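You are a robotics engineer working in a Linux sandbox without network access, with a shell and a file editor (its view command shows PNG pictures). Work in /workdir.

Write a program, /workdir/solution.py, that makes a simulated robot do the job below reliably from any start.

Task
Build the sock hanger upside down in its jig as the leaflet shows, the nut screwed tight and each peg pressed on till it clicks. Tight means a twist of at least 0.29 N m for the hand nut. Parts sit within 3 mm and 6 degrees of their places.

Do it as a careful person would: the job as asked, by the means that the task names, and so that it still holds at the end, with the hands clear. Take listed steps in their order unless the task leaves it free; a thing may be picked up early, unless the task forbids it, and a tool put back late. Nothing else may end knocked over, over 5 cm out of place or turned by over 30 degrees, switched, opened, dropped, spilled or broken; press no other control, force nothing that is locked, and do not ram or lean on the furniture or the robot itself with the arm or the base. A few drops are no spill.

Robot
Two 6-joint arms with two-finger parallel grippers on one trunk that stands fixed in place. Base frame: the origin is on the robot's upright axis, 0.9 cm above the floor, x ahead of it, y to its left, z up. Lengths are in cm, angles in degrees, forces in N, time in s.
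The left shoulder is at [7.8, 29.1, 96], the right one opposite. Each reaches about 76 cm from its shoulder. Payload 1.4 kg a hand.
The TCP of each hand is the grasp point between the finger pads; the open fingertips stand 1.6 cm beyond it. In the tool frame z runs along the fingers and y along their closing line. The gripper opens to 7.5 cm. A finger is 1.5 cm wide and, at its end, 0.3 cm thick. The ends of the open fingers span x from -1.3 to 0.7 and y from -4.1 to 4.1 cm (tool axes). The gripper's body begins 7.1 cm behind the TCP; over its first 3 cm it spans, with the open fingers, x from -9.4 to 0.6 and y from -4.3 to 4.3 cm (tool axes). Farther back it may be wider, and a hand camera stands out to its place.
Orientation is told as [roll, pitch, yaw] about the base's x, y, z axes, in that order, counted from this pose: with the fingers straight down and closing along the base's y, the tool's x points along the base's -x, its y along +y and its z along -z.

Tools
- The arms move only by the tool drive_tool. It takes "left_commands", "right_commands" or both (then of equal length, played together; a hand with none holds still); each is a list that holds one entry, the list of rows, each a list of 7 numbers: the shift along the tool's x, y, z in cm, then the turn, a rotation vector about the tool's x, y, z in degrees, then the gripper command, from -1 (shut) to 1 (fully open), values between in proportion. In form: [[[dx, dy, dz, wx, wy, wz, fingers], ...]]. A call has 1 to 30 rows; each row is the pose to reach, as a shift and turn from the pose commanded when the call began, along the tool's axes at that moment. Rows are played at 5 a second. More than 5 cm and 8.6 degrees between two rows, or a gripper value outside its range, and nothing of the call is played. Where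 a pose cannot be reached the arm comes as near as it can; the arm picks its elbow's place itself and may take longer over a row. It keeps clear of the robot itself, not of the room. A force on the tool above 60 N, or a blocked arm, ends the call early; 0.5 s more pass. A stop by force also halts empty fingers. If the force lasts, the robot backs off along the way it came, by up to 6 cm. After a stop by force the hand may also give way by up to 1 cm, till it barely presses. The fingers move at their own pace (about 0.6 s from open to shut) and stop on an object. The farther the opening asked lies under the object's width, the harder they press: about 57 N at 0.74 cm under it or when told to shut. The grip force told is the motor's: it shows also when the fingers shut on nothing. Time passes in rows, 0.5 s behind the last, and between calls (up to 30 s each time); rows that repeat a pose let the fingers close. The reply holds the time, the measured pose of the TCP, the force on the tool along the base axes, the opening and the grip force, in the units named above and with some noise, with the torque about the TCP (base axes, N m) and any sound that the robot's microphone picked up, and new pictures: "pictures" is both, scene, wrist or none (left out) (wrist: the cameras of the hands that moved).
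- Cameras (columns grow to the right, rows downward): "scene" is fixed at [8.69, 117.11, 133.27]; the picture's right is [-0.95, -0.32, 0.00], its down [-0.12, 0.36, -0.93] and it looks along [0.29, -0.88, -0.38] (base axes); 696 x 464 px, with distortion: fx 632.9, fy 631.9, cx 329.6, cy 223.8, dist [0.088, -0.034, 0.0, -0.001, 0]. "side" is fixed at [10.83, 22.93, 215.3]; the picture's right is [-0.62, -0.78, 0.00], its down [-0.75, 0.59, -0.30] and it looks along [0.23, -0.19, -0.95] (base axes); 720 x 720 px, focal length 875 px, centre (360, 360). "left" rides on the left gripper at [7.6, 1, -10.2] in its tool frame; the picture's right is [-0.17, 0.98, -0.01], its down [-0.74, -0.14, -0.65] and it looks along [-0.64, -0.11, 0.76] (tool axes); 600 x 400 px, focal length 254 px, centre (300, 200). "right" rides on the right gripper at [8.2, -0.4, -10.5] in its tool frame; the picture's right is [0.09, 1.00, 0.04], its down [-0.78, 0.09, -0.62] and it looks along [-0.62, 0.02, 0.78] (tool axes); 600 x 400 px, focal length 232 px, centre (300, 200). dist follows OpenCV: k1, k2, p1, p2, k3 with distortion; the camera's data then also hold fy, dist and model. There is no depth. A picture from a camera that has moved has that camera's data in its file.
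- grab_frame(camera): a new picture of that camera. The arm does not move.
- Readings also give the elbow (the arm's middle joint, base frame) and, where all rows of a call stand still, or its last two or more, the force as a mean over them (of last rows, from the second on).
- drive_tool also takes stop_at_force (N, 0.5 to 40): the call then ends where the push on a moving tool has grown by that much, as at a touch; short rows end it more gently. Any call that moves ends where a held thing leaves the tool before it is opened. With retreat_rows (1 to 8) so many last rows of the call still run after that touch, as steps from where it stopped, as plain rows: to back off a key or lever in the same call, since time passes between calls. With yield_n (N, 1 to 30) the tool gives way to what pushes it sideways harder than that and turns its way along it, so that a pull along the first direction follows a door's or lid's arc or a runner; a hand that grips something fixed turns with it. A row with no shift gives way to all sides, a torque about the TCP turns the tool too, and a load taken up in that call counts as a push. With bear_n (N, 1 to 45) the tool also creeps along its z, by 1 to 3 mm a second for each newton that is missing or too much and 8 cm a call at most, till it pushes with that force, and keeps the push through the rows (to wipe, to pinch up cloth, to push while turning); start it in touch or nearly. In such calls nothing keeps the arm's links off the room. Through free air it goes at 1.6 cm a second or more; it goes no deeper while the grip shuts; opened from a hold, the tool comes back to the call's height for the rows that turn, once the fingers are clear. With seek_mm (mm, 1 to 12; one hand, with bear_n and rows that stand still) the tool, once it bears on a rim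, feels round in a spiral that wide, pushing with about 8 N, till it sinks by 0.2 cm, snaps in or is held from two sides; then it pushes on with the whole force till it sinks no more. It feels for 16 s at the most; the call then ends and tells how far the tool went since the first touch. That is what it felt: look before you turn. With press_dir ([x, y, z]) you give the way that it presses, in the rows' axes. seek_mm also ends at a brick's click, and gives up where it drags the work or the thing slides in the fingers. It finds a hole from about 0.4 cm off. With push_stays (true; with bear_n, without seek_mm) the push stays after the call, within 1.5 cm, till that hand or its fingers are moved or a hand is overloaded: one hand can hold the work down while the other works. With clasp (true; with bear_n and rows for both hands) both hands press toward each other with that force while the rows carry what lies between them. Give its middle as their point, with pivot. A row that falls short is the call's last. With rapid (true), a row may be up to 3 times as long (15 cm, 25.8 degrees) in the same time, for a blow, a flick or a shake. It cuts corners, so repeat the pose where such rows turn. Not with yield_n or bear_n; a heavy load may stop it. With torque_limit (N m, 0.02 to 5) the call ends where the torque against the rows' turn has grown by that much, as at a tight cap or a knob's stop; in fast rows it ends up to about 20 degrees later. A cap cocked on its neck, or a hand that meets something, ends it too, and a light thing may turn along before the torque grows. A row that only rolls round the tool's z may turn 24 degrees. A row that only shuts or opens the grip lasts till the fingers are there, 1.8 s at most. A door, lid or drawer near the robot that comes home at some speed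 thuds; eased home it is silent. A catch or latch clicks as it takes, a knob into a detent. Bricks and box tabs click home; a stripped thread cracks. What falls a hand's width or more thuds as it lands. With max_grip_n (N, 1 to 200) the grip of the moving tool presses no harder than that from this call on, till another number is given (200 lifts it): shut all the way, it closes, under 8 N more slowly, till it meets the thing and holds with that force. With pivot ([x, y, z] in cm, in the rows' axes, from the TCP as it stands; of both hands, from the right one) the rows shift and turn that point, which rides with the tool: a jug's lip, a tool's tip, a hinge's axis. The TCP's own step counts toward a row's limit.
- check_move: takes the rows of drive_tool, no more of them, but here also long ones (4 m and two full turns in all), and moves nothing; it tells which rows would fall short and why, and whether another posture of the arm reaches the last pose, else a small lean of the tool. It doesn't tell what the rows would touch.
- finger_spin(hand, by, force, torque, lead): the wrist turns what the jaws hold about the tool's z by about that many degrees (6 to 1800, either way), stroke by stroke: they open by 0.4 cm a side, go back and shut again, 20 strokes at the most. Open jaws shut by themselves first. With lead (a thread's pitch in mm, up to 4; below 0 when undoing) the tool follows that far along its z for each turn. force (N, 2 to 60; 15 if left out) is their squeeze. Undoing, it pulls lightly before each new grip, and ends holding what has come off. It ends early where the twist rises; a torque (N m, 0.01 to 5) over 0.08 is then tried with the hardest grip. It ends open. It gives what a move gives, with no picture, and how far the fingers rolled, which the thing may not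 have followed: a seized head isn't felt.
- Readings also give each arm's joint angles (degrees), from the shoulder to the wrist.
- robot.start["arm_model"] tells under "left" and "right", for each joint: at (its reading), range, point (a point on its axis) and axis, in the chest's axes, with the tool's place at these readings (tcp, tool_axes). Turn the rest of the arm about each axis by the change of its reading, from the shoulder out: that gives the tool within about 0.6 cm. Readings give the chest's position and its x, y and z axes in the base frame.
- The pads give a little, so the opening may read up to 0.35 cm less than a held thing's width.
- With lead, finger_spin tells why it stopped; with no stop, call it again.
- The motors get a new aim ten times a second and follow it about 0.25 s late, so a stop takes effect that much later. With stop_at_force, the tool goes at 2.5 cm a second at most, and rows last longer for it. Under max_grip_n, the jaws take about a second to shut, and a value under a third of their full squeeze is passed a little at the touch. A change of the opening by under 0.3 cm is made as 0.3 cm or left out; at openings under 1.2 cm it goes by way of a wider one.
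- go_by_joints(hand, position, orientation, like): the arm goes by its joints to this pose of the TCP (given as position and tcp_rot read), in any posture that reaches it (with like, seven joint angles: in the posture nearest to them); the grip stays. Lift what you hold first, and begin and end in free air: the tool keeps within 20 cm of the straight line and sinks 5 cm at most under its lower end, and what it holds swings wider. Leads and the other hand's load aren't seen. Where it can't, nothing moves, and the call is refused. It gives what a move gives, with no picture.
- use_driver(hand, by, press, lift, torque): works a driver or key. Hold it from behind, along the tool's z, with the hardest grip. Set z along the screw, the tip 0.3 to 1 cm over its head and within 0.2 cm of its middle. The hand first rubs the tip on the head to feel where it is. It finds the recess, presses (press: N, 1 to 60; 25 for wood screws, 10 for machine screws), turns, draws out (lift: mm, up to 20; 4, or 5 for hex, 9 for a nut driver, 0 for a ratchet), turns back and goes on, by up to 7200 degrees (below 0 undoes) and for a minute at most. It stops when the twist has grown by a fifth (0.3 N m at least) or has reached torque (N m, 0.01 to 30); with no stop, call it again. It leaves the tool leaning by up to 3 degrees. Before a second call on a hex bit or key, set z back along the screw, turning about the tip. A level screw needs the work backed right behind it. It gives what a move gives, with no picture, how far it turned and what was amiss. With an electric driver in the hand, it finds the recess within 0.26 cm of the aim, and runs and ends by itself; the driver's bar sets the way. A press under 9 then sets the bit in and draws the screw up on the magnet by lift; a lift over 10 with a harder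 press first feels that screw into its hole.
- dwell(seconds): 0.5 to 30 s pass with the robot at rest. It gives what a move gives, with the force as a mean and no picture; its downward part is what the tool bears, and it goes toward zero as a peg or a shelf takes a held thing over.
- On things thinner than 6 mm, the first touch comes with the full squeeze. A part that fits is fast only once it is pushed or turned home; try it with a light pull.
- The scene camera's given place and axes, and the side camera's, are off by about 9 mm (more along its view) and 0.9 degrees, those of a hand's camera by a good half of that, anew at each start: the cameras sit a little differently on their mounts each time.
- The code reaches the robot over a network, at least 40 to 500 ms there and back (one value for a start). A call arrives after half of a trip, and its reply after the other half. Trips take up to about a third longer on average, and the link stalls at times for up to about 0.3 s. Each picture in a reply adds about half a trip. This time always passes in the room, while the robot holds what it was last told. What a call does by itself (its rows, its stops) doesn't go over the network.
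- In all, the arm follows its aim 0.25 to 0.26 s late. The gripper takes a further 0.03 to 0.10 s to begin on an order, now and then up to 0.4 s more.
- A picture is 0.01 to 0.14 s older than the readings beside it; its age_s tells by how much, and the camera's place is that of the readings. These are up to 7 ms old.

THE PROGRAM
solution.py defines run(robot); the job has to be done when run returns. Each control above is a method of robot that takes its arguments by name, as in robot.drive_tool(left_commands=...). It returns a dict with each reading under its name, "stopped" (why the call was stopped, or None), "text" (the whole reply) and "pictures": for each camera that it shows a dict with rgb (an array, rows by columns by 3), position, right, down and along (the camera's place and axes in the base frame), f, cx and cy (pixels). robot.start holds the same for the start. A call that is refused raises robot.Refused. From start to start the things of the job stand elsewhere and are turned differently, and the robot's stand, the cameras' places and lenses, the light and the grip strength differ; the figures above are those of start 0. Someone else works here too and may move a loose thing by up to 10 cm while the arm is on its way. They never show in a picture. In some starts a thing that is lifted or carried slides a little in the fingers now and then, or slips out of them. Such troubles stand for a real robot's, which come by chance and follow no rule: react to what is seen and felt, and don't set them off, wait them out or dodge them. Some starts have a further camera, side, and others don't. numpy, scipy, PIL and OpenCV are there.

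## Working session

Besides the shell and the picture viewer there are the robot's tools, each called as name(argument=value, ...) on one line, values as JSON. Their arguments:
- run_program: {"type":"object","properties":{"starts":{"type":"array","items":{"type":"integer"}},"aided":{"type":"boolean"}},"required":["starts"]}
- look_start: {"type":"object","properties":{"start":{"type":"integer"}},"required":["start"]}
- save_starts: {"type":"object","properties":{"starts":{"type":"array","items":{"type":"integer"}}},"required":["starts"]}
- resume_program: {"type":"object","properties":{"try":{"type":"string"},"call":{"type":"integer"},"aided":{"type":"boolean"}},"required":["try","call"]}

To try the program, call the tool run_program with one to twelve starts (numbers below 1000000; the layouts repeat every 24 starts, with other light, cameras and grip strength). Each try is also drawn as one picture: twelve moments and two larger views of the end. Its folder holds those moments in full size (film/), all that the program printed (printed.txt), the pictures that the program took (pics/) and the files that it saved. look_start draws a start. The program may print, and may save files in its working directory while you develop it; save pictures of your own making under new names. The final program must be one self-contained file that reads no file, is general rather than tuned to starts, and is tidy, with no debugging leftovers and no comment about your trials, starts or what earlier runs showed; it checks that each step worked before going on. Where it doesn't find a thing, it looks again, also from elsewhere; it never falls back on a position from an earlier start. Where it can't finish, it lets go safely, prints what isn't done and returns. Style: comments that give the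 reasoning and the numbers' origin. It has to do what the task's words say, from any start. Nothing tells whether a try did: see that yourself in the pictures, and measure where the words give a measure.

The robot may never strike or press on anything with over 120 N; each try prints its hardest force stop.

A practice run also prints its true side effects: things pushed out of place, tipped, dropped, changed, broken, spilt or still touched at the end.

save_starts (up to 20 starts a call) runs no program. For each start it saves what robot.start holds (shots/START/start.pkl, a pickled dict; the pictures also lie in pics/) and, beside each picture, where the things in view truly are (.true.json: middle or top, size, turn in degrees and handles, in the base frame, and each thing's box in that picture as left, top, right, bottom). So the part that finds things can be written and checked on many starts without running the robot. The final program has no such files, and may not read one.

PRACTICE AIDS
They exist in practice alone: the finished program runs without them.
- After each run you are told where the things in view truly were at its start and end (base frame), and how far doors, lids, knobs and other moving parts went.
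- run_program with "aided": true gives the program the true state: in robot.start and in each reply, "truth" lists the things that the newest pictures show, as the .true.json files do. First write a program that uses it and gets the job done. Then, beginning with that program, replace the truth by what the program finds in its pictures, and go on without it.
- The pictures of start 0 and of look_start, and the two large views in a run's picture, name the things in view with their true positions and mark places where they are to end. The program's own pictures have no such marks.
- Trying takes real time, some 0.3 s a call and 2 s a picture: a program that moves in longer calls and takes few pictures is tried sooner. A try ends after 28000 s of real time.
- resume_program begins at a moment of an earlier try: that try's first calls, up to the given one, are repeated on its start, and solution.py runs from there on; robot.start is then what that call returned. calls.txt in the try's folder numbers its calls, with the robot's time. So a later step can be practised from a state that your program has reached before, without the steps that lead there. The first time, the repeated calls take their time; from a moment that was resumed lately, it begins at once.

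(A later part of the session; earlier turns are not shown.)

run_program(starts=[3,5], aided=true)

```text
start 3: the program crashed; ended at 288 s after 131 calls; force stops 0; side effects: none; picture: runs/016_start3/film.png
truly, at the start (base frame, cm): hanger arm middle [31.9, 18.1, 75.6], turned -89.0 degrees; hanger arm middle [41.1, 18.1, 75.6], turned 93.0 degrees; hanger arm middle [27.2, 2.9, 75.6], turned -84.0 degrees; hanger arm middle [38.6, 3.4, 75.6], turned 167.0 degrees; clamp disc middle [61.9, 6.8, 75.0], turned 38.0 degrees; swivel peg middle [38.4, -27.2, 75.3], turned -108.0 degrees; swivel peg middle [58.3, -43.1, 75.3], turned 177.0 degrees; swivel peg middle [51.4, -36.0, 75.7], turned -6.0 degrees; swivel peg middle [64.4, -17.1, 75.3], turned 169.0 degrees; swivel peg middle [63.9, -12.8, 75.3], turned 7.0 degrees; swivel peg middle [52.9, -52.1, 75.3], turned -111.0 degrees; swivel peg middle [29.8, -27.2, 75.3], turned 75.0 degrees; swivel peg middle [36.1, -32.9, 76.2], turned -38.0 degrees; hand nut middle [66.4, -32.5, 75.9], turned 64.0 degrees; swivel peg middle [32.5, -37.6, 75.3], turned 175.0 degrees; hanger hub middle [45.4, -12.1, 80.4], turned -87.0 degrees
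truly, at the end (base frame, cm): hanger arm middle [40.0, 16.0, 75.6], turned 0.0 degrees; hanger arm middle [51.9, -17.9, 83.1], turned -41.0 degrees; hanger arm middle [28.4, -12.0, 75.6], turned -91.0 degrees; hanger arm middle [39.1, -6.4, 83.1], turned 137.0 degrees; clamp disc middle [61.9, 6.8, 75.0], turned 38.0 degrees; swivel peg middle [38.4, -27.2, 75.3], turned -108.0 degrees; swivel peg middle [58.3, -43.1, 75.3], turned 177.0 degrees; swivel peg middle [51.4, -36.0, 75.7], turned -6.0 degrees; swivel peg middle [64.4, -17.1, 75.3], turned 169.0 degrees; swivel peg middle [63.9, -12.8, 75.3], turned 7.0 degrees; swivel peg middle [52.9, -52.1, 75.3], turned -111.0 degrees; swivel peg middle [29.8, -27.2, 75.3], turned 75.0 degrees; swivel peg middle [36.1, -32.9, 76.2], turned -38.0 degrees; hand nut middle [66.4, -32.5, 75.9], turned 64.0 degrees; swivel peg middle [32.5, -37.6, 75.3], turned 175.0 degrees; hanger hub middle [45.4, -12.2, 80.4], turned -87.0 degrees
Traceback (most recent call last):
  File "solution.py", line 2008, in run
    for m in ('teal', 'orange', 'dark', 'yellow'): W.fill(m)
                                                   ~~~~~~^^^
  File "solution.py", line 1892, in fill
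    leg = self.next_leg(material)
  File "solution.py", line 1886, in next_leg
    raise Setback(f"no way to bring a {material} part to its seat")
<run_path>.Setback: no way to bring a teal part to its seat

start 5: the program crashed; ended at 532 s after 274 calls; force stops 1, the hardest at 67 N; side effects: none; picture: runs/016_start5/film.png
truly, at the start (base frame, cm): hanger arm middle [21.6, 17.2, 74.8], turned -89.0 degrees; hanger arm middle [32.6, 8.6, 74.8], turned 7.0 degrees; hanger arm middle [39.1, 17.3, 74.8], turned -62.0 degrees; hanger arm middle [32.3, 27.8, 74.8], turned -90.0 degrees; clamp disc middle [55.8, -14.6, 74.1], turned -15.0 degrees; swivel peg middle [27.6, -40.9, 74.9], turned 177.0 degrees; swivel peg middle [56.8, -20.9, 74.5], turned 29.0 degrees; swivel peg middle [42.1, -36.6, 75.4], turned -56.0 degrees; swivel peg middle [53.5, -33.9, 74.5], turned -70.0 degrees; swivel peg middle [25.9, -14.6, 75.4], turned 179.0 degrees; swivel peg middle [26.5, -8.9, 75.5], turned -97.0 degrees; swivel peg middle [31.6, -50.7, 74.5], turned -101.0 degrees; swivel peg middle [47.3, -33.6, 74.9], turned 11.0 degrees; hand nut middle [26.3, -0.3, 76.0], turned 60.0 degrees; swivel peg middle [42.8, -40.8, 75.4], turned -24.0 degrees; hanger hub middle [38.9, -7.7, 79.9], turned -91.0 degrees
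truly, at the end (base frame, cm): hanger arm middle [21.6, 17.2, 74.8], turned -89.0 degrees; hanger arm middle [32.0, 8.9, 74.8], turned 11.0 degrees; hanger arm middle [39.5, 3.6, 75.5], turned 53.0 degrees; hanger arm middle [45.7, -14.1, 82.8], turned -43.0 degrees; clamp disc middle [55.8, -14.6, 74.1], turned -15.0 degrees; swivel peg middle [27.6, -40.9, 74.9], turned 177.0 degrees; swivel peg middle [56.8, -20.9, 74.5], turned 29.0 degrees; swivel peg middle [42.1, -36.6, 75.4], turned -56.0 degrees; swivel peg middle [53.5, -33.9, 74.5], turned -70.0 degrees; swivel peg middle [25.9, -14.6, 75.4], turned 179.0 degrees; swivel peg middle [26.5, -8.9, 75.5], turned -97.0 degrees; swivel peg middle [31.6, -50.7, 74.5], turned -101.0 degrees; swivel peg middle [47.3, -33.6, 74.9], turned 11.0 degrees; hand nut middle [26.3, -0.3, 76.0], turned 60.0 degrees; swivel peg middle [42.8, -40.8, 75.4], turned -24.0 degrees; hanger hub middle [38.9, -7.7, 79.9], turned -90.0 degrees
Traceback (most recent call last):
  File "solution.py", line 2008, in run
    for m in ('teal', 'orange', 'dark', 'yellow'): W.fill(m)
                                                   ~~~~~~^^^
  File "solution.py", line 1893, in fill
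    self.pick(leg)
    ~~~~~~~~~^^^^^
  File "solution.py", line 1649, in pick
    self.travel(hand, hand.model.links_for(tool(3.5)), grasp.width * self.scale + SPARE, picture=True)
    ~~~~~~~~~~~^^^^^^^^^^^^^^^^^^^^^^^^^^^^^^^^^^^^^^^^^^^^^^^^^^^^^^^^^^^^^^^^^^^^^^^^^^^^^^^^^^^^^^^
  File "solution.py", line 1071, in travel
    hand.follow(path or [goal], opening=opening, picture=picture)
    ~~~~~~~~~~~^^^^^^^^^^^^^^^^^^^^^^^^^^^^^^^^^^^^^^^^^^^^^^^^^^
  File "solution.py", line 880, in follow
    self.play(aims, **options)
    ~~~~~~~~~^^^^^^^^^^^^^^^^^
  File "solution.py", line 854, in play
    raise Setback(f"the {self.side} arm stopped: {self.reply['stopped'] or 'out of reach'}")
<run_path>.Setback: the left arm stopped: out of reach
```

```bash
cd /workdir && grep -v "^   " runs/016_start3/dbg.txt | cut -c1-220; echo ------; grep -v "^   " runs/016_start5/dbg.txt | cut -c1-220
```

```text
fixture jig [(2301, array([ 46., -13.,  74.]), 45), (1465, array([ 51., -13.,  74.]), 35), (2040, array([46., -8., 74.]), 50)]
fixture board [(1024, array([ 42.  , -40.  ,  74.35]), 80), (684, array([ 47.  , -41.  ,  74.35]), 0), (46, array([ 38.  , -43.  ,  74.35]), 20)]
fixture leaflet [(1573, array([ 71.  , -13.  ,  74.43]), 0), (975, array([71.  , -8.  , 74.43]), 0), (37, array([79.  , -7.  , 74.43]), -45)]
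SURVEY 0.9660573059875837 [('yellow', 2, 0.3), ('blue', 2, 0.3), ('red', 2, 0.3), ('teal', 1.1, 0.04), ('orange', 2.0, 0.0), ('teal', 1.1, 0.04), ('teal', 1.1, 0.08), ('teal', 1.4, 0.07), ('yellow', 2, 0.3), ('blue', 1.7
SAVED survey clock 75.7
PICK arm teal right (-2.4, 0.22, 0, 34) [40.86 18.19 74.38] cost 2.1 seat
  at grasp err [-0.03  0.02  0.25] TRUE-est [0.3  0.02 0.2 ] tilt 0/0 yaw 93.0/94 foot [74.6, 76.7]
  lifted gap 1.39 TRUE-est [ 0.21 -0.04  0.03] tilt 0/0 yaw 94.0/94 foot [77.5, 79.6]
  hover [-0.15  0.04  1.47] TRUE-est [ 0.22 -0.19  0.21] tilt 1/1 yaw -42.0/-42 foot [83.3, 85.4]
  hop [0.27 0.05 1.16] moved [ 0.41  0.01 -0.31] TRUE-est [ 0.22 -0.19  0.19] tilt 0/0 yaw -42.0/-42 foot [83.1, 85.1]
  hop [-0.2   0.21  1.17] moved [-0.46  0.15  0.01] TRUE-est [ 0.23 -0.26  0.23] tilt 1/2 yaw -42.0/-42 foot [82.8, 85.1]
  hop [-0.21  0.08  0.9 ] moved [-0.02 -0.12 -0.27] TRUE-est [ 0.15 -0.23  0.09] tilt 2/2 yaw -42.0/-42 foot [82.5, 84.8]
  sink [-0.17  0.1   0.37] TRUE-est [ 0.24 -0.23  0.2 ] tilt 1/2 yaw -42.0/-42 foot [82.0, 84.3]
  CONFIRM True [ 0.02 -0.03  0.08] TRUE-est [ 0.12 -0.16  0.26] tilt 0/0 yaw -41.0/-41 foot [82.0, 84.1]
SAVED teal1 clock 112.8
PICK arm teal left (-2.4, 0.22, 0, 0) [31.64 18.23 74.44] cost 9.2 relay
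  at grasp err [-0.06  0.09 -0.03] TRUE-est [ 0.26 -0.08  0.12] tilt 0/0 yaw -89.0/-89 foot [74.6, 76.7]
  lifted gap 1.39 TRUE-est [ 0.38 -0.18  0.07] tilt 1/1 yaw -89.0/-88 foot [77.9, 80.0]
  laid True TRUE-est [ 0.29 -0.12  0.14] tilt 0/0 yaw 0.0/-0 foot [74.6, 76.7]
PICK arm teal left (-2.4, 0.22, 0, 12) [26.74  2.88 74.49] cost 24.3 relay
  at grasp err [ 0.    0.07 -0.02] TRUE-est [ 0.37 -0.    0.11] tilt 0/1 yaw -84.0/-84 foot [74.6, 76.7]
  lifted gap 1.4 TRUE-est [ 0.21 -0.02  0.03] tilt 0/0 yaw -84.0/-84 foot [78.0, 80.1]
  laid True TRUE-est [0.28 0.01 0.14] tilt 0/0 yaw -91.0/-90 foot [74.6, 76.7]
PICK arm teal left (-2.4, 0.22, 180, 24) [38.31  3.46 74.44] cost 2.3 seat
  at grasp err [-0.04 -0.06  0.02] TRUE-est [ 0.22 -0.17  0.16] tilt 0/0 yaw 167.0/167 foot [74.6, 76.7]
  lifted gap 1.39 TRUE-est [ 0.21 -0.08 -0.02] tilt 0/1 yaw 167.0/167 foot [77.8, 79.9]
  hover [0.02 0.03 1.72] TRUE-est [ 0.18 -0.11  0.18] tilt 0/1 yaw 138.0/138 foot [83.6, 85.7]
  hop [ 0.07 -0.15  1.11] moved [ 0.04 -0.17 -0.6 ] TRUE-est [ 0.14 -0.15  0.12] tilt 1/1 yaw 138.0/138 foot [82.9, 85.1]
  hop [ 0.05 -0.12  1.11] moved [-0.03  0.02  0.  ] TRUE-est [ 0.16 -0.07  0.12] tilt 1/1 yaw 138.0/138 foot [82.9, 85.1]
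  hop [ 0.06 -0.12  1.09] moved [ 0.   -0.   -0.02] TRUE-est [ 0.16 -0.07  0.14] tilt 1/1 yaw 138.0/138 foot [82.9, 85.1]
  hop [ 0.06 -0.12  1.09] moved [-0.    0.   -0.01] TRUE-est [ 0.16 -0.07  0.15] tilt 1/1 yaw 138.0/138 foot [82.9, 85.1]
  hop [ 0.06 -0.12  1.08] moved [ 0.    0.   -0.01] TRUE-est [ 0.17 -0.07  0.16] tilt 1/1 yaw 138.0/138 foot [82.9, 85.1]
  hop [ 0.07 -0.12  1.09] moved [ 0.01 -0.    0.01] TRUE-est [ 0.17 -0.06  0.17] tilt 1/1 yaw 138.0/138 foot [82.9, 85.1]
  hover [-0.03  0.16  1.62] TRUE-est [ 0.11 -0.07  0.13] tilt 1/0 yaw 138.0/139 foot [83.6, 85.7]
  hop [-0.1   0.07  0.85] moved [-0.07 -0.08 -0.77] TRUE-est [ 0.18 -0.1   0.17] tilt 1/1 yaw 138.0/139 foot [82.8, 85.0]
  sink [-0.   -0.05  0.68] TRUE-est [ 0.18 -0.08  0.17] tilt 1/0 yaw 138.0/139 foot [82.7, 84.8]
  hop [ 0.02 -0.07  0.66] moved [ 0.02 -0.02 -0.02] TRUE-est [ 0.16 -0.16  0.2 ] tilt 1/0 yaw 138.0/139 foot [82.7, 84.8]
  sink [ 0.04 -0.08  0.65] TRUE-est [ 0.14 -0.14  0.21] tilt 1/0 yaw 138.0/139 foot [82.7, 84.8]
  hop [ 0.02 -0.07  0.66] moved [-0.01  0.01  0.01] TRUE-est [ 0.15 -0.15  0.2 ] tilt 1/0 yaw 138.0/139 foot [82.7, 84.8]
  sink [ 0.03 -0.08  0.66] TRUE-est [ 0.14 -0.14  0.21] tilt 1/0 yaw 138.0/139 foot [82.7, 84.7]
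  hop [ 0.02 -0.07  0.66] moved [-0.01  0.01  0.01] TRUE-est [ 0.16 -0.15  0.2 ] tilt 1/0 yaw 138.0/139 foot [82.7, 84.7]
  sink [ 0.03 -0.08  0.66] TRUE-est [ 0.14 -0.13  0.21] tilt 1/0 yaw 138.0/139 foot [82.7, 84.7]
  hop [ 0.03 -0.08  0.65] moved [ 0.   -0.   -0.01] TRUE-est [ 0.14 -0.13  0.22] tilt 1/0 yaw 138.0/139 foot [82.7, 84.7]
  sink [ 0.04 -0.1   0.64] TRUE-est [ 0.13 -0.12  0.24] tilt 1/0 yaw 138.0/139 foot [82.7, 84.7]
  hop [ 0.03 -0.08  0.66] moved [-0.01  0.01  0.01] TRUE-est [ 0.14 -0.13  0.22] tilt 1/0 yaw 138.0/139 foot [82.7, 84.7]
  sink [ 0.03 -0.09  0.65] TRUE-est [ 0.14 -0.13  0.24] tilt 1/0 yaw 138.0/139 foot [82.7, 84.7]
  hover [-0.14 -0.01  1.17] TRUE-est [ 0.14 -0.16  0.18] tilt 1/0 yaw 138.0/138 foot [83.1, 85.2]
  hop [ 0.13 -0.3   1.24] moved [ 0.25 -0.28  0.06] TRUE-est [ 0.2  -0.1   0.21] tilt 1/1 yaw 137.0/138 foot [83.1, 85.3]
  hop [-0.24  0.12  1.12] moved [-0.37  0.42 -0.12] TRUE-est [ 0.16 -0.11  0.24] tilt 1/0 yaw 137.0/138 foot [83.0, 85.3]
  sink [-0.02 -0.1   1.07] TRUE-est [ 0.15 -0.09  0.14] tilt 1/0 yaw 137.0/138 foot [83.0, 85.1]
  hop [ 0.01 -0.11  1.12] moved [ 0.02 -0.01  0.04] TRUE-est [ 0.14 -0.08  0.21] tilt 1/0 yaw 137.0/138 foot [83.0, 85.1]
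  sink [ 0.04 -0.16  1.03] TRUE-est [ 0.19 -0.13  0.2 ] tilt 1/1 yaw 137.0/138 foot [82.9, 85.1]
  hop [ 0.02 -0.15  1.04] moved [-0.01  0.01  0.01] TRUE-est [ 0.2  -0.13  0.19] tilt 1/1 yaw 137.0/138 foot [82.9, 85.1]
  sink [ 0.03 -0.16  1.02] TRUE-est [ 0.19 -0.12  0.21] tilt 1/1 yaw 137.0/138 foot [82.9, 85.1]
  hop [-0.01 -0.13  1.03] moved [-0.03  0.03  0.01] TRUE-est [ 0.11 -0.05  0.19] tilt 1/0 yaw 137.0/138 foot [82.9, 85.1]
  sink [ 0.02 -0.15  1.02] TRUE-est [ 0.19 -0.12  0.21] tilt 1/1 yaw 137.0/138 foot [82.9, 85.1]
  hop [-0.   -0.12  1.03] moved [-0.02  0.02  0.01] TRUE-est [ 0.21 -0.14  0.19] tilt 1/1 yaw 137.0/138 foot [82.9, 85.1]
  sink [ 0.02 -0.14  1.01] TRUE-est [ 0.19 -0.13  0.22] tilt 1/1 yaw 137.0/138 foot [82.9, 85.1]
  hover [-0.18  0.06  1.62] TRUE-est [ 0.19 -0.09  0.24] tilt 1/0 yaw 138.0/138 foot [83.6, 85.7]
  hop [-0.12  0.04  1.03] moved [ 0.06 -0.03 -0.59] TRUE-est [ 0.14 -0.16  0.13] tilt 1/0 yaw 138.0/138 foot [83.0, 85.1]
  hop [-0.04 -0.05  1.13] moved [ 0.08 -0.09  0.1 ] TRUE-est [ 0.15 -0.07  0.14] tilt 1/0 yaw 138.0/138 foot [83.1, 85.2]
  hop [-0.13  0.06  1.05] moved [-0.09  0.1  -0.08] TRUE-est [ 0.14 -0.07  0.2 ] tilt 1/1 yaw 138.0/138 foot [83.0, 85.2]
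  hop [-0.11  0.04  1.03] moved [ 0.01 -0.01 -0.03] TRUE-est [ 0.13 -0.05  0.24] tilt 1/1 yaw 138.0/138 foot [83.0, 85.1]
  sink [ 0.01 -0.09  1.  ] TRUE-est [ 0.11 -0.13  0.19] tilt 1/0 yaw 138.0/138 foot [83.0, 85.1]
  hop [-0.02 -0.06  1.  ] moved [-0.03  0.03 -0.  ] TRUE-est [ 0.14 -0.15  0.18] tilt 1/0 yaw 138.0/138 foot [83.0, 85.0]
  sink [ 0.   -0.08  0.98] TRUE-est [ 0.12 -0.13  0.21] tilt 1/0 yaw 138.0/138 foot [83.0, 85.0]
  hop [-0.02 -0.04  1.01] moved [-0.02  0.04  0.03] TRUE-est [ 0.14 -0.07  0.18] tilt 1/0 yaw 138.0/138 foot [83.0, 85.0]
  sink [-0.01 -0.06  0.99] TRUE-est [ 0.12 -0.04  0.21] tilt 1/1 yaw 138.0/138 foot [82.9, 85.0]
  hover [ 0.1  -0.23  1.77] TRUE-est [ 0.2  -0.08  0.14] tilt 2/0 yaw 138.0/138 foot [83.6, 85.8]
  hop [ 0.05 -0.15  1.09] moved [-0.06  0.09 -0.69] TRUE-est [ 0.16 -0.17  0.18] tilt 1/0 yaw 138.0/138 foot [83.0, 85.2]
  hop [-0.07  0.06  0.92] moved [-0.12  0.21 -0.16] TRUE-est [ 0.18 -0.06  0.18] tilt 1/1 yaw 138.0/138 foot [82.9, 85.1]
  sink [ 0.   -0.03  0.48] TRUE-est [ 0.21 -0.08  0.15] tilt 1/1 yaw 138.0/138 foot [82.4, 84.6]
  CONFIRM True [-0.03 -0.03  0.02] TRUE-est [ 0.14 -0.14  0.25] tilt 0/0 yaw 137.0/137 foot [82.0, 84.1]
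SAVED teal2 clock 278.3
SETBACK no way to bring a teal part to its seat
SETBACK no way to bring a teal part to its seat
SETBACK no way to bring a teal part to its seat
SETBACK no way to bring a teal part to its seat
------
fixture jig [(1744, array([39., -8., 74.]), 45), (168, array([35., -5., 74.]), 25), (869, array([44., -7., 74.]), 50)]
fixture board [(975, array([ 38.  , -35.  ,  73.86]), 0), (396, array([ 33.  , -35.  ,  73.86]), 0), (477, array([ 43.  , -35.  ,  73.86]), 0)]
fixture leaflet [(2197, array([ 64.  , -12.  ,  73.92]), 0), (1335, array([64.  , -7.  , 73.92]), 0), (840, array([ 69.  , -11.  ,  73.92]), -15)]
SURVEY 1.0377115664978473 [('teal', 2, 0.19), ('yellow', 2, 0.3), ('yellow', 2, 0.3), ('yellow', 1.7, 0.3), ('red', 2, 0.3), ('dark', 1.3, 0.0), ('yellow', 1.3, 0.16), ('blue', 1.3, 0.29), ('teal', 2, 0.11), ('teal', 1.9
SAVED survey clock 73.4
PICK arm teal left (-2.4, 0.22, 0, 34) [32.44 27.93 73.79] cost 1.9 seat
  at grasp err [ 0.18 -0.65 -0.11] TRUE-est [-0.25 -0.23 -0.1 ] tilt 0/0 yaw -89.0/-89 foot [73.7, 75.9]
  lifted gap 1.53 TRUE-est [-0.14 -0.11 -0.14] tilt 0/1 yaw -91.0/-91 foot [76.6, 78.8]
  hover [-0.83 -1.14  2.44] TRUE-est [-0.31 -0.34 -0.29] tilt 2/2 yaw -47.0/-47 foot [83.8, 86.5]
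  hover [-0.56 -0.67  2.02] TRUE-est [-0.32 -0.35 -0.13] tilt 1/1 yaw -46.0/-46 foot [83.6, 86.1]
  hover [-0.52 -0.4   1.95] TRUE-est [-0.35 -0.4  -0.12] tilt 1/1 yaw -46.0/-46 foot [83.5, 85.9]
  hop [-0.31 -0.44  1.38] moved [ 0.19 -0.05 -0.58] TRUE-est [-0.34 -0.36 -0.17] tilt 1/1 yaw -46.0/-46 foot [82.8, 85.3]
  hop [-1.15 -0.08  1.31] moved [-0.83  0.35 -0.08] TRUE-est [-0.39 -0.36 -0.1 ] tilt 1/1 yaw -47.0/-46 foot [82.7, 85.1]
  hover [-0.65 -0.19  1.81] TRUE-est [-0.3  -0.36 -0.1 ] tilt 1/0 yaw -47.0/-46 foot [83.4, 85.7]
  hover [-0.45 -0.18  1.87] TRUE-est [-0.31 -0.4  -0.08] tilt 1/0 yaw -46.0/-46 foot [83.4, 85.8]
  hover [-0.35 -0.2   2.06] TRUE-est [-0.31 -0.38  0.02] tilt 1/0 yaw -46.0/-46 foot [83.7, 86.1]
  hop [-0.13 -0.18  1.23] moved [ 0.2   0.01 -0.83] TRUE-est [-0.33 -0.39 -0.07] tilt 0/1 yaw -46.0/-46 foot [82.8, 85.0]
  hop [-0.51  0.01  1.24] moved [-0.38  0.18  0.  ] TRUE-est [-0.35 -0.35 -0.11] tilt 1/1 yaw -46.0/-46 foot [82.6, 85.0]
  hop [-0.45 -0.48  1.36] moved [ 0.06 -0.5   0.12] TRUE-est [-0.37 -0.35 -0.04] tilt 0/1 yaw -46.0/-46 foot [82.9, 85.2]
  hop [-1.04 -0.22  1.25] moved [-0.58  0.26 -0.11] TRUE-est [-0.38 -0.37 -0.08] tilt 1/2 yaw -47.0/-46 foot [82.5, 85.1]
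  hover [-1.24 -0.25  0.95] TRUE-est [-0.29 -0.35 -0.08] tilt 2/2 yaw -47.0/-47 foot [82.2, 84.8]
  hover [-0.96 -0.56  1.06] TRUE-est [-0.27 -0.37 -0.1 ] tilt 2/1 yaw -46.0/-46 foot [82.5, 84.9]
  hover [-0.96 -0.56  1.13] TRUE-est [-0.26 -0.38 -0.07] tilt 2/2 yaw -46.0/-46 foot [82.6, 84.9]
  hop [-1.08 -1.26  1.25] moved [-0.11 -0.68  0.1 ] TRUE-est [-0.27 -0.44 -0.09] tilt 2/2 yaw -46.0/-45 foot [82.8, 85.2]
  hover [-0.69 -0.62  1.83] TRUE-est [-0.28 -0.28 -0.05] tilt 2/1 yaw -46.0/-45 foot [83.4, 85.8]
  hover [-0.45 -0.36  1.82] TRUE-est [-0.3  -0.34 -0.03] tilt 1/1 yaw -46.0/-45 foot [83.4, 85.7]
  hover [-0.43 -0.34  1.82] TRUE-est [-0.31 -0.35 -0.03] tilt 1/1 yaw -46.0/-45 foot [83.4, 85.7]
  hop [-0.07 -0.37  1.37] moved [ 0.33 -0.05 -0.44] TRUE-est [-0.26 -0.32 -0.14] tilt 1/1 yaw -45.0/-45 foot [82.9, 85.3]
  hop [-0.45 -0.03  1.25] moved [-0.39  0.32 -0.12] TRUE-est [-0.28 -0.43 -0.09] tilt 0/1 yaw -45.0/-45 foot [82.8, 85.0]
  sink [-0.21 -0.48  1.24] TRUE-est [-0.3  -0.44 -0.02] tilt 1/1 yaw -45.0/-45 foot [82.8, 85.4]
  hop [-0.31  0.1   1.24] moved [-0.14  0.54 -0.01] TRUE-est [-0.32 -0.41 -0.11] tilt 2/2 yaw -45.0/-44 foot [82.8, 85.1]
  sink [-0.17  0.11  0.88] TRUE-est [-0.35 -0.4  -0.09] tilt 2/3 yaw -45.0/-44 foot [82.4, 84.8]
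  hop [-0.08  0.02  0.88] moved [ 0.08 -0.09 -0.01] TRUE-est [-0.33 -0.33 -0.05] tilt 3/3 yaw -45.0/-44 foot [82.4, 85.0]
  sink [-0.08  0.02  0.89] TRUE-est [-0.33 -0.31 -0.1 ] tilt 3/3 yaw -45.0/-44 foot [82.4, 85.1]
  hop [-0.1   0.04  0.9 ] moved [-0.03  0.02  0.01] TRUE-est [-0.3  -0.34 -0.04] tilt 3/3 yaw -45.0/-44 foot [82.4, 85.2]
  sink [-0.1   0.04  0.89] TRUE-est [-0.3  -0.32 -0.05] tilt 3/4 yaw -45.0/-44 foot [82.4, 85.2]
  hover [-0.38 -0.1   2.11] TRUE-est [-0.37 -0.34 -0.05] tilt 1/1 yaw -47.0/-47 foot [83.7, 86.1]
  hover [-0.53 -0.16  2.09] TRUE-est [-0.34 -0.28 -0.02] tilt 1/1 yaw -47.0/-47 foot [83.7, 86.1]
  hover [-0.53 -0.16  2.09] TRUE-est [-0.34 -0.3  -0.02] tilt 1/1 yaw -47.0/-47 foot [83.7, 86.1]
  hop [-0.2  -0.25  1.23] moved [ 0.31 -0.1  -0.86] TRUE-est [-0.27 -0.31 -0.03] tilt 1/0 yaw -47.0/-46 foot [82.8, 85.1]
  hop [-0.35 -0.32  1.24] moved [-0.16 -0.06  0.01] TRUE-est [-0.32 -0.35 -0.03] tilt 0/1 yaw -47.0/-46 foot [82.8, 85.1]
  hop [-0.66 -0.25  1.26] moved [-0.31  0.06  0.02] TRUE-est [-0.3  -0.29 -0.1 ] tilt 1/1 yaw -47.0/-46 foot [82.8, 85.0]
SETBACK the arm did not find its pin
  laid True TRUE-est [-0.29 -0.11 -0.07] tilt 0/0 yaw -91.0/-90 foot [73.7, 75.9]
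PICK arm teal left (-2.4, 0.22, 0, 34) [28.89 19.72 73.82] cost 1.5 seat
  at grasp err [ 0.08 -0.27 -0.09] TRUE-est [-0.16 -0.17 -0.1 ] tilt 0/1 yaw -90.0/-90 foot [73.7, 75.9]
  lifted gap 1.53 TRUE-est [-0.25 -0.16 -0.07] tilt 1/1 yaw -91.0/-90 foot [77.2, 79.5]
  hover [-0.02 -0.16  2.23] TRUE-est [-0.22 -0.28 -0.13] tilt 1/1 yaw -46.0/-46 foot [83.8, 86.2]
  hover [ 0.17 -0.14  2.26] TRUE-est [-0.3  -0.4  -0.09] tilt 1/1 yaw -46.0/-46 foot [83.8, 86.3]
  hover [-0.71 -0.56  2.1 ] TRUE-est [-0.35 -0.4  -0.16] tilt 1/0 yaw -47.0/-47 foot [83.6, 86.0]
  hop [-0.42 -0.63  1.41] moved [ 0.28 -0.08 -0.7 ] TRUE-est [-0.34 -0.34 -0.18] tilt 1/1 yaw -47.0/-47 foot [82.9, 85.3]
  hover [-0.28 -0.12  1.5 ] TRUE-est [-0.14 -0.28 -0.1 ] tilt 1/1 yaw -47.0/-46 foot [83.1, 85.3]
  hop [0.29 0.   1.63] moved [0.55 0.1  0.12] TRUE-est [-0.32 -0.33 -0.09] tilt 1/0 yaw -46.0/-46 foot [83.2, 85.6]
  hop [-0.61  0.13  1.77] moved [-0.89  0.13  0.13] TRUE-est [-0.28 -0.39 -0.19] tilt 2/2 yaw -47.0/-47 foot [83.1, 85.5]
  hop [-0.63  0.27  2.12] moved [-0.02  0.13  0.35] TRUE-est [-0.28 -0.34 -0.14] tilt 1/1 yaw -47.0/-46 foot [83.6, 85.9]
  hop [-1.1   0.97  2.17] moved [-0.48  0.69  0.05] TRUE-est [-0.33 -0.33 -0.17] tilt 2/2 yaw -46.0/-46 foot [83.3, 86.0]
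  hover [-0.26 -0.62  2.14] TRUE-est [-0.3  -0.28 -0.07] tilt 1/1 yaw -47.0/-47 foot [83.7, 86.2]
  hover [-0.26 -0.54  2.12] TRUE-est [-0.3  -0.28 -0.13] tilt 1/1 yaw -47.0/-46 foot [83.7, 86.2]
  hover [-0.32 -0.49  2.08] TRUE-est [-0.28 -0.27 -0.07] tilt 1/1 yaw -46.0/-46 foot [83.6, 86.1]
  hop [-0.17 -0.3   1.25] moved [ 0.14  0.19 -0.83] TRUE-est [-0.27 -0.3  -0.16] tilt 0/0 yaw -45.0/-45 foot [82.8, 85.1]
  hop [-0.29 -0.22  1.73] moved [-0.12  0.08  0.48] TRUE-est [-0.26 -0.28 -0.16] tilt 1/1 yaw -45.0/-45 foot [83.2, 85.5]
  hop [-0.79  0.25  2.12] moved [-0.49  0.46  0.38] TRUE-est [-0.28 -0.23 -0.13] tilt 1/2 yaw -45.0/-45 foot [83.4, 85.9]
  hover [-0.3  -0.24  2.13] TRUE-est [-0.3  -0.22 -0.1 ] tilt 1/1 yaw -46.0/-46 foot [83.7, 86.1]
  hover [-0.11 -0.36  2.13] TRUE-est [-0.25 -0.29 -0.15] tilt 1/1 yaw -46.0/-46 foot [83.7, 86.2]
  hover [-0.09 -0.35  2.12] TRUE-est [-0.28 -0.32 -0.14] tilt 1/1 yaw -46.0/-46 foot [83.7, 86.2]
  hop [-0.08  0.06  1.08] moved [ 0.02  0.36 -1.06] TRUE-est [-0.34 -0.39 -0.16] tilt 0/1 yaw -46.0/-46 foot [82.6, 84.8]
  hop [ 0.09 -0.22  1.22] moved [ 0.16 -0.29  0.14] TRUE-est [-0.28 -0.41 -0.09] tilt 1/1 yaw -46.0/-46 foot [82.8, 85.3]
  hop [-0.2  -0.08  1.22] moved [-0.25  0.14 -0.01] TRUE-est [-0.33 -0.33 -0.09] tilt 0/1 yaw -46.0/-46 foot [82.8, 85.0]
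  hop [-0.03 -0.09  1.71] moved [ 0.15 -0.03  0.49] TRUE-est [-0.29 -0.32 -0.14] tilt 1/1 yaw -46.0/-46 foot [83.2, 85.5]
  hop [-0.63  0.19  2.  ] moved [-0.6   0.28  0.3 ] TRUE-est [-0.28 -0.38 -0.16] tilt 1/1 yaw -46.0/-46 foot [83.5, 85.8]
  hop [-1.04  0.58  2.11] moved [-0.42  0.39  0.1 ] TRUE-est [-0.28 -0.36 -0.15] tilt 2/2 yaw -46.0/-46 foot [83.3, 85.9]
  hover [-0.41 -0.3   2.05] TRUE-est [-0.27 -0.27 -0.1 ] tilt 1/0 yaw -47.0/-46 foot [83.6, 86.0]
  hover [-0.2  -0.26  2.05] TRUE-est [-0.24 -0.3  -0.13] tilt 1/1 yaw -47.0/-46 foot [83.6, 86.1]
  hop [ 0.   -0.12  1.23] moved [ 0.2   0.15 -0.82] TRUE-est [-0.28 -0.36 -0.12] tilt 0/1 yaw -46.0/-46 foot [82.8, 85.1]
  hop [-0.31 -0.1   1.38] moved [-0.31  0.03  0.15] TRUE-est [-0.26 -0.37 -0.13] tilt 0/1 yaw -47.0/-46 foot [82.9, 85.2]
  hop [-0.4  -0.01  1.57] moved [-0.1   0.08  0.18] TRUE-est [-0.27 -0.35 -0.18] tilt 1/1 yaw -46.0/-46 foot [82.9, 85.3]
  hop [-0.44  0.18  2.04] moved [-0.04  0.18  0.48] TRUE-est [-0.24 -0.35 -0.06] tilt 1/2 yaw -46.0/-46 foot [83.5, 85.9]
  hop [-0.7   0.57  2.5 ] moved [-0.26  0.38  0.45] TRUE-est [-0.3  -0.34 -0.13] tilt 2/3 yaw -46.0/-46 foot [83.7, 86.3]
SETBACK the arm did not find its pin
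  laid True TRUE-est [-0.26 -0.18 -0.1 ] tilt 0/0 yaw -90.0/-90 foot [73.7, 75.9]
PICK arm teal left (-2.4, 0.22, 0, 34) [26.76 19.79 73.84] cost 1.5 seat
  at grasp err [-0.03 -0.18 -0.24] TRUE-est [-0.31 -0.27 -0.12] tilt 0/1 yaw -90.0/-90 foot [73.7, 75.9]
  lifted gap 1.53 TRUE-est [-0.29 -0.28 -0.15] tilt 1/1 yaw -91.0/-90 foot [77.2, 79.4]
  hover [0.06 0.22 2.25] TRUE-est [-0.3  -0.37 -0.13] tilt 1/1 yaw -46.0/-46 foot [83.8, 86.2]
  hover [-0.24 -0.41  2.29] TRUE-est [-0.34 -0.4  -0.11] tilt 1/1 yaw -47.0/-47 foot [83.8, 86.4]
  hover [-0.3  -0.3   2.23] TRUE-est [-0.31 -0.43 -0.12] tilt 1/0 yaw -47.0/-46 foot [83.8, 86.2]
  hop [ 0.08 -0.15  1.34] moved [ 0.37  0.16 -0.9 ] TRUE-est [-0.33 -0.42 -0.19] tilt 1/1 yaw -46.0/-45 foot [82.8, 85.2]
  hop [-0.2   0.08  1.25] moved [-0.27  0.22 -0.09] TRUE-est [-0.35 -0.42 -0.11] tilt 1/1 yaw -46.0/-46 foot [82.7, 85.0]
  hop [-0.22  0.09  1.18] moved [-0.03  0.01 -0.06] TRUE-est [-0.33 -0.42 -0.13] tilt 2/2 yaw -46.0/-46 foot [82.6, 85.0]
  sink [-0.17  0.11  0.87] TRUE-est [-0.27 -0.42 -0.15] tilt 2/2 yaw -46.0/-46 foot [82.4, 84.7]
  hop [-0.11 -0.06  1.21] moved [ 0.1  -0.14  0.34] TRUE-est [-0.25 -0.38 -0.16] tilt 2/2 yaw -46.0/-46 foot [82.7, 85.1]
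  sink [-0.12 -0.06  1.21] TRUE-est [-0.25 -0.36 -0.17] tilt 2/2 yaw -46.0/-46 foot [82.7, 85.2]
  hop [-0.42  0.    1.24] moved [-0.31  0.07  0.03] TRUE-est [-0.23 -0.42 -0.15] tilt 2/3 yaw -46.0/-46 foot [82.8, 85.1]
  hop [-0.11 -0.13  1.42] moved [ 0.31 -0.14  0.18] TRUE-est [-0.25 -0.41 -0.12] tilt 3/3 yaw -46.0/-45 foot [82.9, 85.4]
  hover [-0.29  0.13  2.06] TRUE-est [-0.26 -0.35 -0.1 ] tilt 1/0 yaw -46.0/-46 foot [83.6, 85.9]
  hop [-0.01 -0.03  1.24] moved [ 0.27 -0.16 -0.82] TRUE-est [-0.25 -0.41 -0.18] tilt 0/0 yaw -46.0/-46 foot [82.8, 85.1]
  hop [-0.02 -0.02  1.48] moved [-0.    0.01  0.23] TRUE-est [-0.25 -0.32 -0.13] tilt 0/0 yaw -46.0/-46 foot [83.0, 85.3]
  hop [-0.28  0.28  1.54] moved [-0.25  0.29  0.06] TRUE-est [-0.3 -0.4 -0.2] tilt 0/1 yaw -46.0/-46 foot [83.0, 85.3]
  hop [-0.43  0.32  1.41] moved [-0.16  0.04 -0.13] TRUE-est [-0.24 -0.33 -0.15] tilt 1/1 yaw -46.0/-46 foot [82.8, 85.2]
  hop [-0.26  0.09  1.57] moved [ 0.17 -0.22  0.16] TRUE-est [-0.29 -0.41 -0.19] tilt 0/1 yaw -46.0/-46 foot [83.1, 85.3]
  hop [-0.35  0.33  1.41] moved [-0.09  0.24 -0.18] TRUE-est [-0.32 -0.35 -0.27] tilt 1/1 yaw -46.0/-46 foot [82.8, 85.1]
  sink [-0.24 -0.33  1.25] TRUE-est [-0.2  -0.46 -0.08] tilt 1/1 yaw -46.0/-46 foot [82.8, 85.4]
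  hover [-0.48 -0.14  1.75] TRUE-est [-0.24 -0.33 -0.11] tilt 1/1 yaw -47.0/-47 foot [83.3, 85.7]
  hover [-0.36  0.09  1.73] TRUE-est [-0.26 -0.37 -0.16] tilt 1/0 yaw -47.0/-46 foot [83.3, 85.6]
  hover [-0.32 -0.05  1.9 ] TRUE-est [-0.25 -0.39 -0.16] tilt 1/1 yaw -46.0/-46 foot [83.5, 85.8]
  hop [-0.1   0.16  1.08] moved [ 0.22  0.21 -0.83] TRUE-est [-0.29 -0.33 -0.2 ] tilt 0/0 yaw -46.0/-45 foot [82.6, 84.8]
  hop [-0.13 -0.2   1.26] moved [-0.05 -0.33  0.19] TRUE-est [-0.31 -0.29 -0.17] tilt 1/1 yaw -46.0/-46 foot [82.8, 85.2]
  hop [-0.24 -0.07  1.26] moved [-0.11  0.14  0.01] TRUE-est [-0.32 -0.33 -0.14] tilt 1/1 yaw -46.0/-45 foot [82.8, 85.2]
  hop [-0.18  0.08  1.27] moved [0.05 0.14 0.01] TRUE-est [-0.29 -0.28 -0.15] tilt 1/2 yaw -45.0/-45 foot [82.8, 85.2]
  hop [-0.2   0.12  1.21] moved [-0.01  0.04 -0.06] TRUE-est [-0.28 -0.32 -0.17] tilt 1/2 yaw -45.0/-45 foot [82.8, 85.1]
  hop [-0.26 -0.09  1.23] moved [-0.06 -0.2   0.02] TRUE-est [-0.3  -0.31 -0.13] tilt 2/2 yaw -46.0/-45 foot [82.8, 85.2]
  hover [-0.65 -0.17  2.01] TRUE-est [-0.26 -0.31 -0.1 ] tilt 1/0 yaw -46.0/-46 foot [83.6, 86.0]
  hover [-0.63 -0.06  1.91] TRUE-est [-0.26 -0.29 -0.17] tilt 1/0 yaw -46.0/-46 foot [83.4, 85.8]
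  hover [-0.5  -0.13  1.89] TRUE-est [-0.3  -0.33 -0.07] tilt 1/0 yaw -47.0/-46 foot [83.5, 85.8]
  hop [-0.02 -0.24  1.25] moved [ 0.47 -0.11 -0.65] TRUE-est [-0.29 -0.35 -0.15] tilt 1/1 yaw -46.0/-46 foot [82.8, 85.2]
  hop [-0.02 -0.04  1.24] moved [ 0.    0.19 -0.01] TRUE-est [-0.32 -0.36 -0.11] tilt 1/1 yaw -46.0/-45 foot [82.8, 85.2]
  hop [-0.13  0.07  0.9 ] moved [-0.1   0.06 -0.35] TRUE-est [-0.32 -0.41 -0.2 ] tilt 1/1 yaw -46.0/-45 foot [82.4, 84.6]
  sink [-0.09  0.03  0.85] TRUE-est [-0.35 -0.34 -0.07] tilt 1/1 yaw -46.0/-45 foot [82.4, 84.7]
  hop [-0.1   0.04  0.84] moved [ 0.    0.01 -0.  ] TRUE-est [-0.25 -0.36 -0.07] tilt 1/1 yaw -46.0/-45 foot [82.4, 84.7]
  sink [-0.1   0.04  0.85] TRUE-est [-0.25 -0.33 -0.08] tilt 1/1 yaw -46.0/-45 foot [82.4, 84.7]
  hop [-0.09  0.04  0.86] moved [0.   0.02 0.01] TRUE-est [-0.26 -0.35 -0.11] tilt 1/2 yaw -46.0/-45 foot [82.4, 84.8]
  sink [-0.09  0.03  0.85] TRUE-est [-0.25 -0.33 -0.13] tilt 1/2 yaw -46.0/-45 foot [82.4, 84.8]
  hop [-0.09  0.03  0.87] moved [-0.    0.01  0.02] TRUE-est [-0.26 -0.35 -0.14] tilt 2/2 yaw -46.0/-45 foot [82.4, 84.8]
  sink [-0.08  0.01  0.85] TRUE-est [-0.26 -0.31 -0.13] tilt 2/2 yaw -46.0/-45 foot [82.4, 84.8]
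  hover [-0.27 -0.47  2.03] TRUE-est [-0.29 -0.28 -0.14] tilt 1/1 yaw -47.0/-47 foot [83.6, 86.0]
  hover [-0.43 -0.42  1.89] TRUE-est [-0.31 -0.39 -0.15] tilt 1/1 yaw -47.0/-47 foot [83.5, 85.8]
  hover [-0.36 -0.34  1.89] TRUE-est [-0.31 -0.4  -0.16] tilt 1/1 yaw -47.0/-47 foot [83.5, 85.8]
  hop [ 0.09 -0.23  1.24] moved [ 0.44  0.1  -0.66] TRUE-est [-0.27 -0.42 -0.08] tilt 1/1 yaw -47.0/-46 foot [82.8, 85.2]
  hop [-0.18  0.14  0.67] moved [-0.25  0.39 -0.58] TRUE-est [-0.34 -0.31 -0.3 ] tilt 1/2 yaw -46.0/-46 foot [81.9, 84.3]
  sink [-0.11  0.07  0.16] TRUE-est [-0.28 -0.4  -0.15] tilt 1/2 yaw -46.0/-46 foot [81.7, 84.0]
  CONFIRM True [-0.01 -0.04  0.08] TRUE-est [-0.4  -0.28 -0.06] tilt 0/0 yaw -47.0/-46 foot [81.7, 83.9]
SAVED teal1 clock 347.4
PICK arm teal left (-2.4, 0.22, 0, 12) [39.31 17.46 73.82] cost 2.3 seat
  at grasp err [-0.17 -0.03 -0.24] TRUE-est [ 0.87  0.22 -0.37] tilt 90/1 yaw -58.0/-61 foot [73.7, 75.3]
  lifted gap 1.12 TRUE-est [-0.12  0.6   0.37] tilt 89/8 yaw -63.0/-62 foot [77.0, 78.7]
  hover [-0.4   0.04  0.84] TRUE-est [-1.31 -0.38  0.84] tilt 90/1 yaw 44.0/45 foot [82.5, 86.5]
  hover [-0.26 -0.02  1.19] TRUE-est [-1.33 -0.36  0.86] tilt 91/1 yaw 44.0/45 foot [82.9, 87.0]
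  hop [ 0.13 -0.03  0.94] moved [ 0.38 -0.02 -0.26] TRUE-est [-1.4  -0.44  0.97] tilt 91/1 yaw 44.0/45 foot [82.9, 86.8]
  sink [-0.35  0.38 -0.3 ] TRUE-est [-1.33 -0.43  0.97] tilt 90/1 yaw 44.0/45 foot [81.7, 85.5]
  hover [-0.53  0.07  0.92] TRUE-est [-1.31 -0.37  1.02] tilt 91/1 yaw 43.0/44 foot [82.7, 86.8]
  hover [-0.11 -0.24  1.77] TRUE-est [-1.37 -0.44  1.02] tilt 92/0 yaw 43.0/45 foot [83.5, 87.7]
  hop [-0.21  0.1   1.22] moved [-0.09  0.33 -0.56] TRUE-est [-1.37 -0.35  1.02] tilt 91/1 yaw 44.0/45 foot [83.0, 87.1]
  hop [-0.06 -0.01  0.69] moved [ 0.14 -0.1  -0.54] TRUE-est [-1.31 -0.46  0.95] tilt 91/1 yaw 44.0/45 foot [82.5, 86.6]
  sink [-0.32 -0.07 -0.22] TRUE-est [-1.39 -0.44  1.02] tilt 90/1 yaw 43.0/45 foot [81.7, 85.7]
  CONFIRM False [0. 0. 0.] TRUE-est [-1.9  -0.38  0.14] tilt 109/0 yaw 41.0/45 foot [81.4, 84.6]
SETBACK the arm did not stay on its seat
PICK arm teal left (-2.4, 0.22, 0, 12) [21.9  17.37 73.77] cost 2.2 seat
SETBACK the left arm stopped: out of reach
```

```bash
cd /workdir && awk '/^PICK arm teal left \(-2.4, 0.22, 180/,/SAVED teal2/' runs/016_start3/dbg.txt | grep -v "^      v\|review\|prove" | cut -c1-200 | sed -n 10,62p
```

```text
   . t185.0 l move<thread [40.41 -7.55 85.4 ] lag [ 0.4  1.7  0.5 -1.6 -1.5  0.6] F [-0.5, -1.7, 4.3] gap 1.39  
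  hover [0.02 0.03 1.72] TRUE-est [ 0.18 -0.11  0.18] tilt 0/1 yaw 138.0/138 foot [83.6, 85.7]
   . t186.8 l hop<thread<mount [40.48 -7.66 84.75] lag [ 0.1  2.2 -0.4  1.7 -0.1  0.2] F [-3.4, 3.8, 3.5] gap 1.39  
     hop want [ 0.    0.84  0.   -0.43 -0.11  0.  ] got [-0.05  0.86  0.02 -0.68 -0.09 -0.06]
  hop [ 0.07 -0.15  1.11] moved [ 0.04 -0.17 -0.6 ] TRUE-est [ 0.14 -0.15  0.12] tilt 1/1 yaw 138.0/138 foot [82.9, 85.1]
      miss [ 0.17 -0.25  1.01] aim [0. 0.]
   . t188.7 l hop<thread<mount [40.46 -7.72 84.82] lag [ 0.1  2.1 -0.3  0.9 -0.2  0.2] F [-3.3, 2.9, 3.5] gap 1.39  
     hop want [ 0.   -0.14  0.    0.76  0.11  0.  ] got [-0.02 -0.02 -0.04  0.16 -0.   -0.02]
  hop [ 0.05 -0.12  1.11] moved [-0.03  0.02  0.  ] TRUE-est [ 0.16 -0.07  0.12] tilt 1/1 yaw 138.0/138 foot [82.9, 85.1]
      miss [ 0.15 -0.22  1.01] aim [0. 0.]
   . t190.6 l hop<thread<mount [40.44 -7.7  84.77] lag [ 0.1  2.1 -0.4  1.1 -0.1  0.1] F [-3.7, 5.5, 2.4] gap 1.39  
     hop want [ 0.   -0.12  0.    0.66  0.12  0.  ] got [-0.06  0.02  0.03 -0.05 -0.02  0.04]
  hop [ 0.06 -0.12  1.09] moved [ 0.   -0.   -0.02] TRUE-est [ 0.16 -0.07  0.14] tilt 1/1 yaw 138.0/138 foot [82.9, 85.1]
      miss [ 0.14 -0.2   1.01] aim [0. 0.]
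   . t192.5 l hop<thread<mount [40.44 -7.69 84.78] lag [ 0.1  2.2 -0.4  1.1 -0.1  0.1] F [-4.0, 4.4, 3.2] gap 1.39  
     hop want [ 0.   -0.11  0.    0.6   0.1   0.  ] got [ 0.01 -0.02  0.03 -0.01 -0.    0.01]
  hop [ 0.06 -0.12  1.09] moved [-0.    0.   -0.01] TRUE-est [ 0.16 -0.07  0.15] tilt 1/1 yaw 138.0/138 foot [82.9, 85.1]
      miss [ 0.13 -0.19  1.01] aim [0. 0.]
   . t194.7 l hop<thread<mount [40.45 -7.69 84.78] lag [ 0.   2.1 -0.4  1.1 -0.2  0.2] F [-4.4, 5.2, 2.2] gap 1.39  
     hop want [ 0.   -0.11  0.    0.58  0.09  0.  ] got [ 0.06 -0.01  0.01 -0.    0.02 -0.04]
  hop [ 0.06 -0.12  1.08] moved [ 0.    0.   -0.01] TRUE-est [ 0.17 -0.07  0.16] tilt 1/1 yaw 138.0/138 foot [82.9, 85.1]
      miss [ 0.13 -0.18  1.01] aim [0. 0.]
   . t196.6 l hop<thread<mount [40.44 -7.7  84.79] lag [ 0.1  2.1 -0.4  1.  -0.2  0.1] F [-3.8, 3.3, 2.4] gap 1.39  
     hop want [ 0.   -0.1   0.    0.55  0.08  0.  ] got [-0.02 -0.   -0.02  0.02  0.01 -0.02]
  hop [ 0.07 -0.12  1.09] moved [ 0.01 -0.    0.01] TRUE-est [ 0.17 -0.06  0.17] tilt 1/1 yaw 138.0/138 foot [82.9, 85.1]
      miss [ 0.14 -0.19  1.01] aim [0. 0.]
   . t198.1 l move<thread [40.46 -7.74 85.63] lag [ 0.  -2.1 -0.9  1.4 -0.   0.1] F [-0.6, 1.0, -5.0] gap 1.39  
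   . t199.4 l move<thread [40.29 -7.5  85.38] lag [ 0.4  1.6  0.8  0.2 -1.3 -0.8] F [0.7, -0.7, 2.3] gap 1.39  
  hover [-0.03  0.16  1.62] TRUE-est [ 0.11 -0.07  0.13] tilt 1/0 yaw 138.0/139 foot [83.6, 85.7]
   . t201.2 l hop<thread<mount [40.24 -7.49 84.6 ] lag [ 0.2  2.  -0.3  1.5  0.1  0.2] F [-3.6, 3.2, 1.7] gap 1.39  
     hop want [ 0.    0.78  0.   -0.7  -0.24  0.  ] got [-0.09  1.   -0.03 -0.49 -0.21 -0.11]
  hop [-0.1   0.07  0.85] moved [-0.07 -0.08 -0.77] TRUE-est [ 0.18 -0.1   0.17] tilt 1/1 yaw 138.0/139 foot [82.8, 85.0]
   . t202.8 l move<thread [40.37 -7.67 84.48] lag [ 0.2  1.9  1.3 -2.3 -0.   0.2] F [0.7, -0.4, 4.9] gap 1.39  
  sink [-0.   -0.05  0.68] TRUE-est [ 0.18 -0.08  0.17] tilt 1/0 yaw 138.0/139 foot [82.7, 84.8]
      miss [-0.34  0.28  1.01] aim [0. 0.]
   . t204.9 l hop<thread<mount [40.38 -7.68 84.43] lag [ 0.   2.4 -0.4  1.1 -0.   0.1] F [-5.9, 6.0, 2.3] gap 1.39  
     hop want [ 0.    0.19  0.   -1.07  0.18  0.  ] got [ 0.04 -0.01  0.09 -0.19 -0.11  0.04]
  hop [ 0.02 -0.07  0.66] moved [ 0.02 -0.02 -0.02] TRUE-est [ 0.16 -0.16  0.2 ] tilt 1/0 yaw 138.0/139 foot [82.7, 84.8]
   . t206.4 l move<thread [40.41 -7.69 84.42] lag [-0.   2.   1.4 -3.  -0.1  0.1] F [1.4, -1.1, 6.4] gap 1.39  
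  sink [ 0.04 -0.08  0.65] TRUE-est [ 0.14 -0.14  0.21] tilt 1/0 yaw 138.0/139 foot [82.7, 84.8]
      miss [-0.31  0.26  1.01] aim [0. 0.]
   . t208.6 l hop<thread<mount [40.4  -7.67 84.44] lag [ 0.   2.4 -0.2  0.7 -0.1  0.1] F [-4.2, 5.4, 3.1] gap 1.39  
     hop want [ 0.    0.18  0.   -0.99  0.15  0.  ] got [ 0.05  0.01 -0.07  0.16 -0.03  0.04]
  hop [ 0.02 -0.07  0.66] moved [-0.01  0.01  0.01] TRUE-est [ 0.15 -0.15  0.2 ] tilt 1/0 yaw 138.0/139 foot [82.7, 84.8]
   . t210.2 l move<thread [40.41 -7.69 84.43] lag [ 0.   2.   1.5 -3.  -0.1  0. ] F [0.2, -0.6, 6.3] gap 1.39  
  sink [ 0.03 -0.08  0.66] TRUE-est [ 0.14 -0.14  0.21] tilt 1/0 yaw 138.0/139 foot [82.7, 84.7]
      miss [-0.31  0.26  1.01] aim [0. 0.]
   . t212.3 l hop<thread<mount [40.38 -7.67 84.43] lag [ 0.1  2.4 -0.3  0.8 -0.1  0.1] F [-6.0, 7.1, 2.7] gap 1.39  
     hop want [ 0.    0.18  0.   -1.    0.17  0.  ] got [-0.03 -0.01 -0.01  0.12  0.   -0.03]
  hop [ 0.02 -0.07  0.66] moved [-0.01  0.01  0.01] TRUE-est [ 0.16 -0.15  0.2 ] tilt 1/0 yaw 138.0/139 foot [82.7, 84.7]
   . t213.8 l move<thread [40.4  -7.68 84.42] lag [ 0.   2.   1.4 -3.  -0.1  0. ] F [0.9, -2.0, 7.0] gap 1.39  
  sink [ 0.03 -0.08  0.66] TRUE-est [ 0.14 -0.13  0.21] tilt 1/0 yaw 138.0/139 foot [82.7, 84.7]
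      miss [-0.31  0.26  1.01] aim [0. 0.]
```

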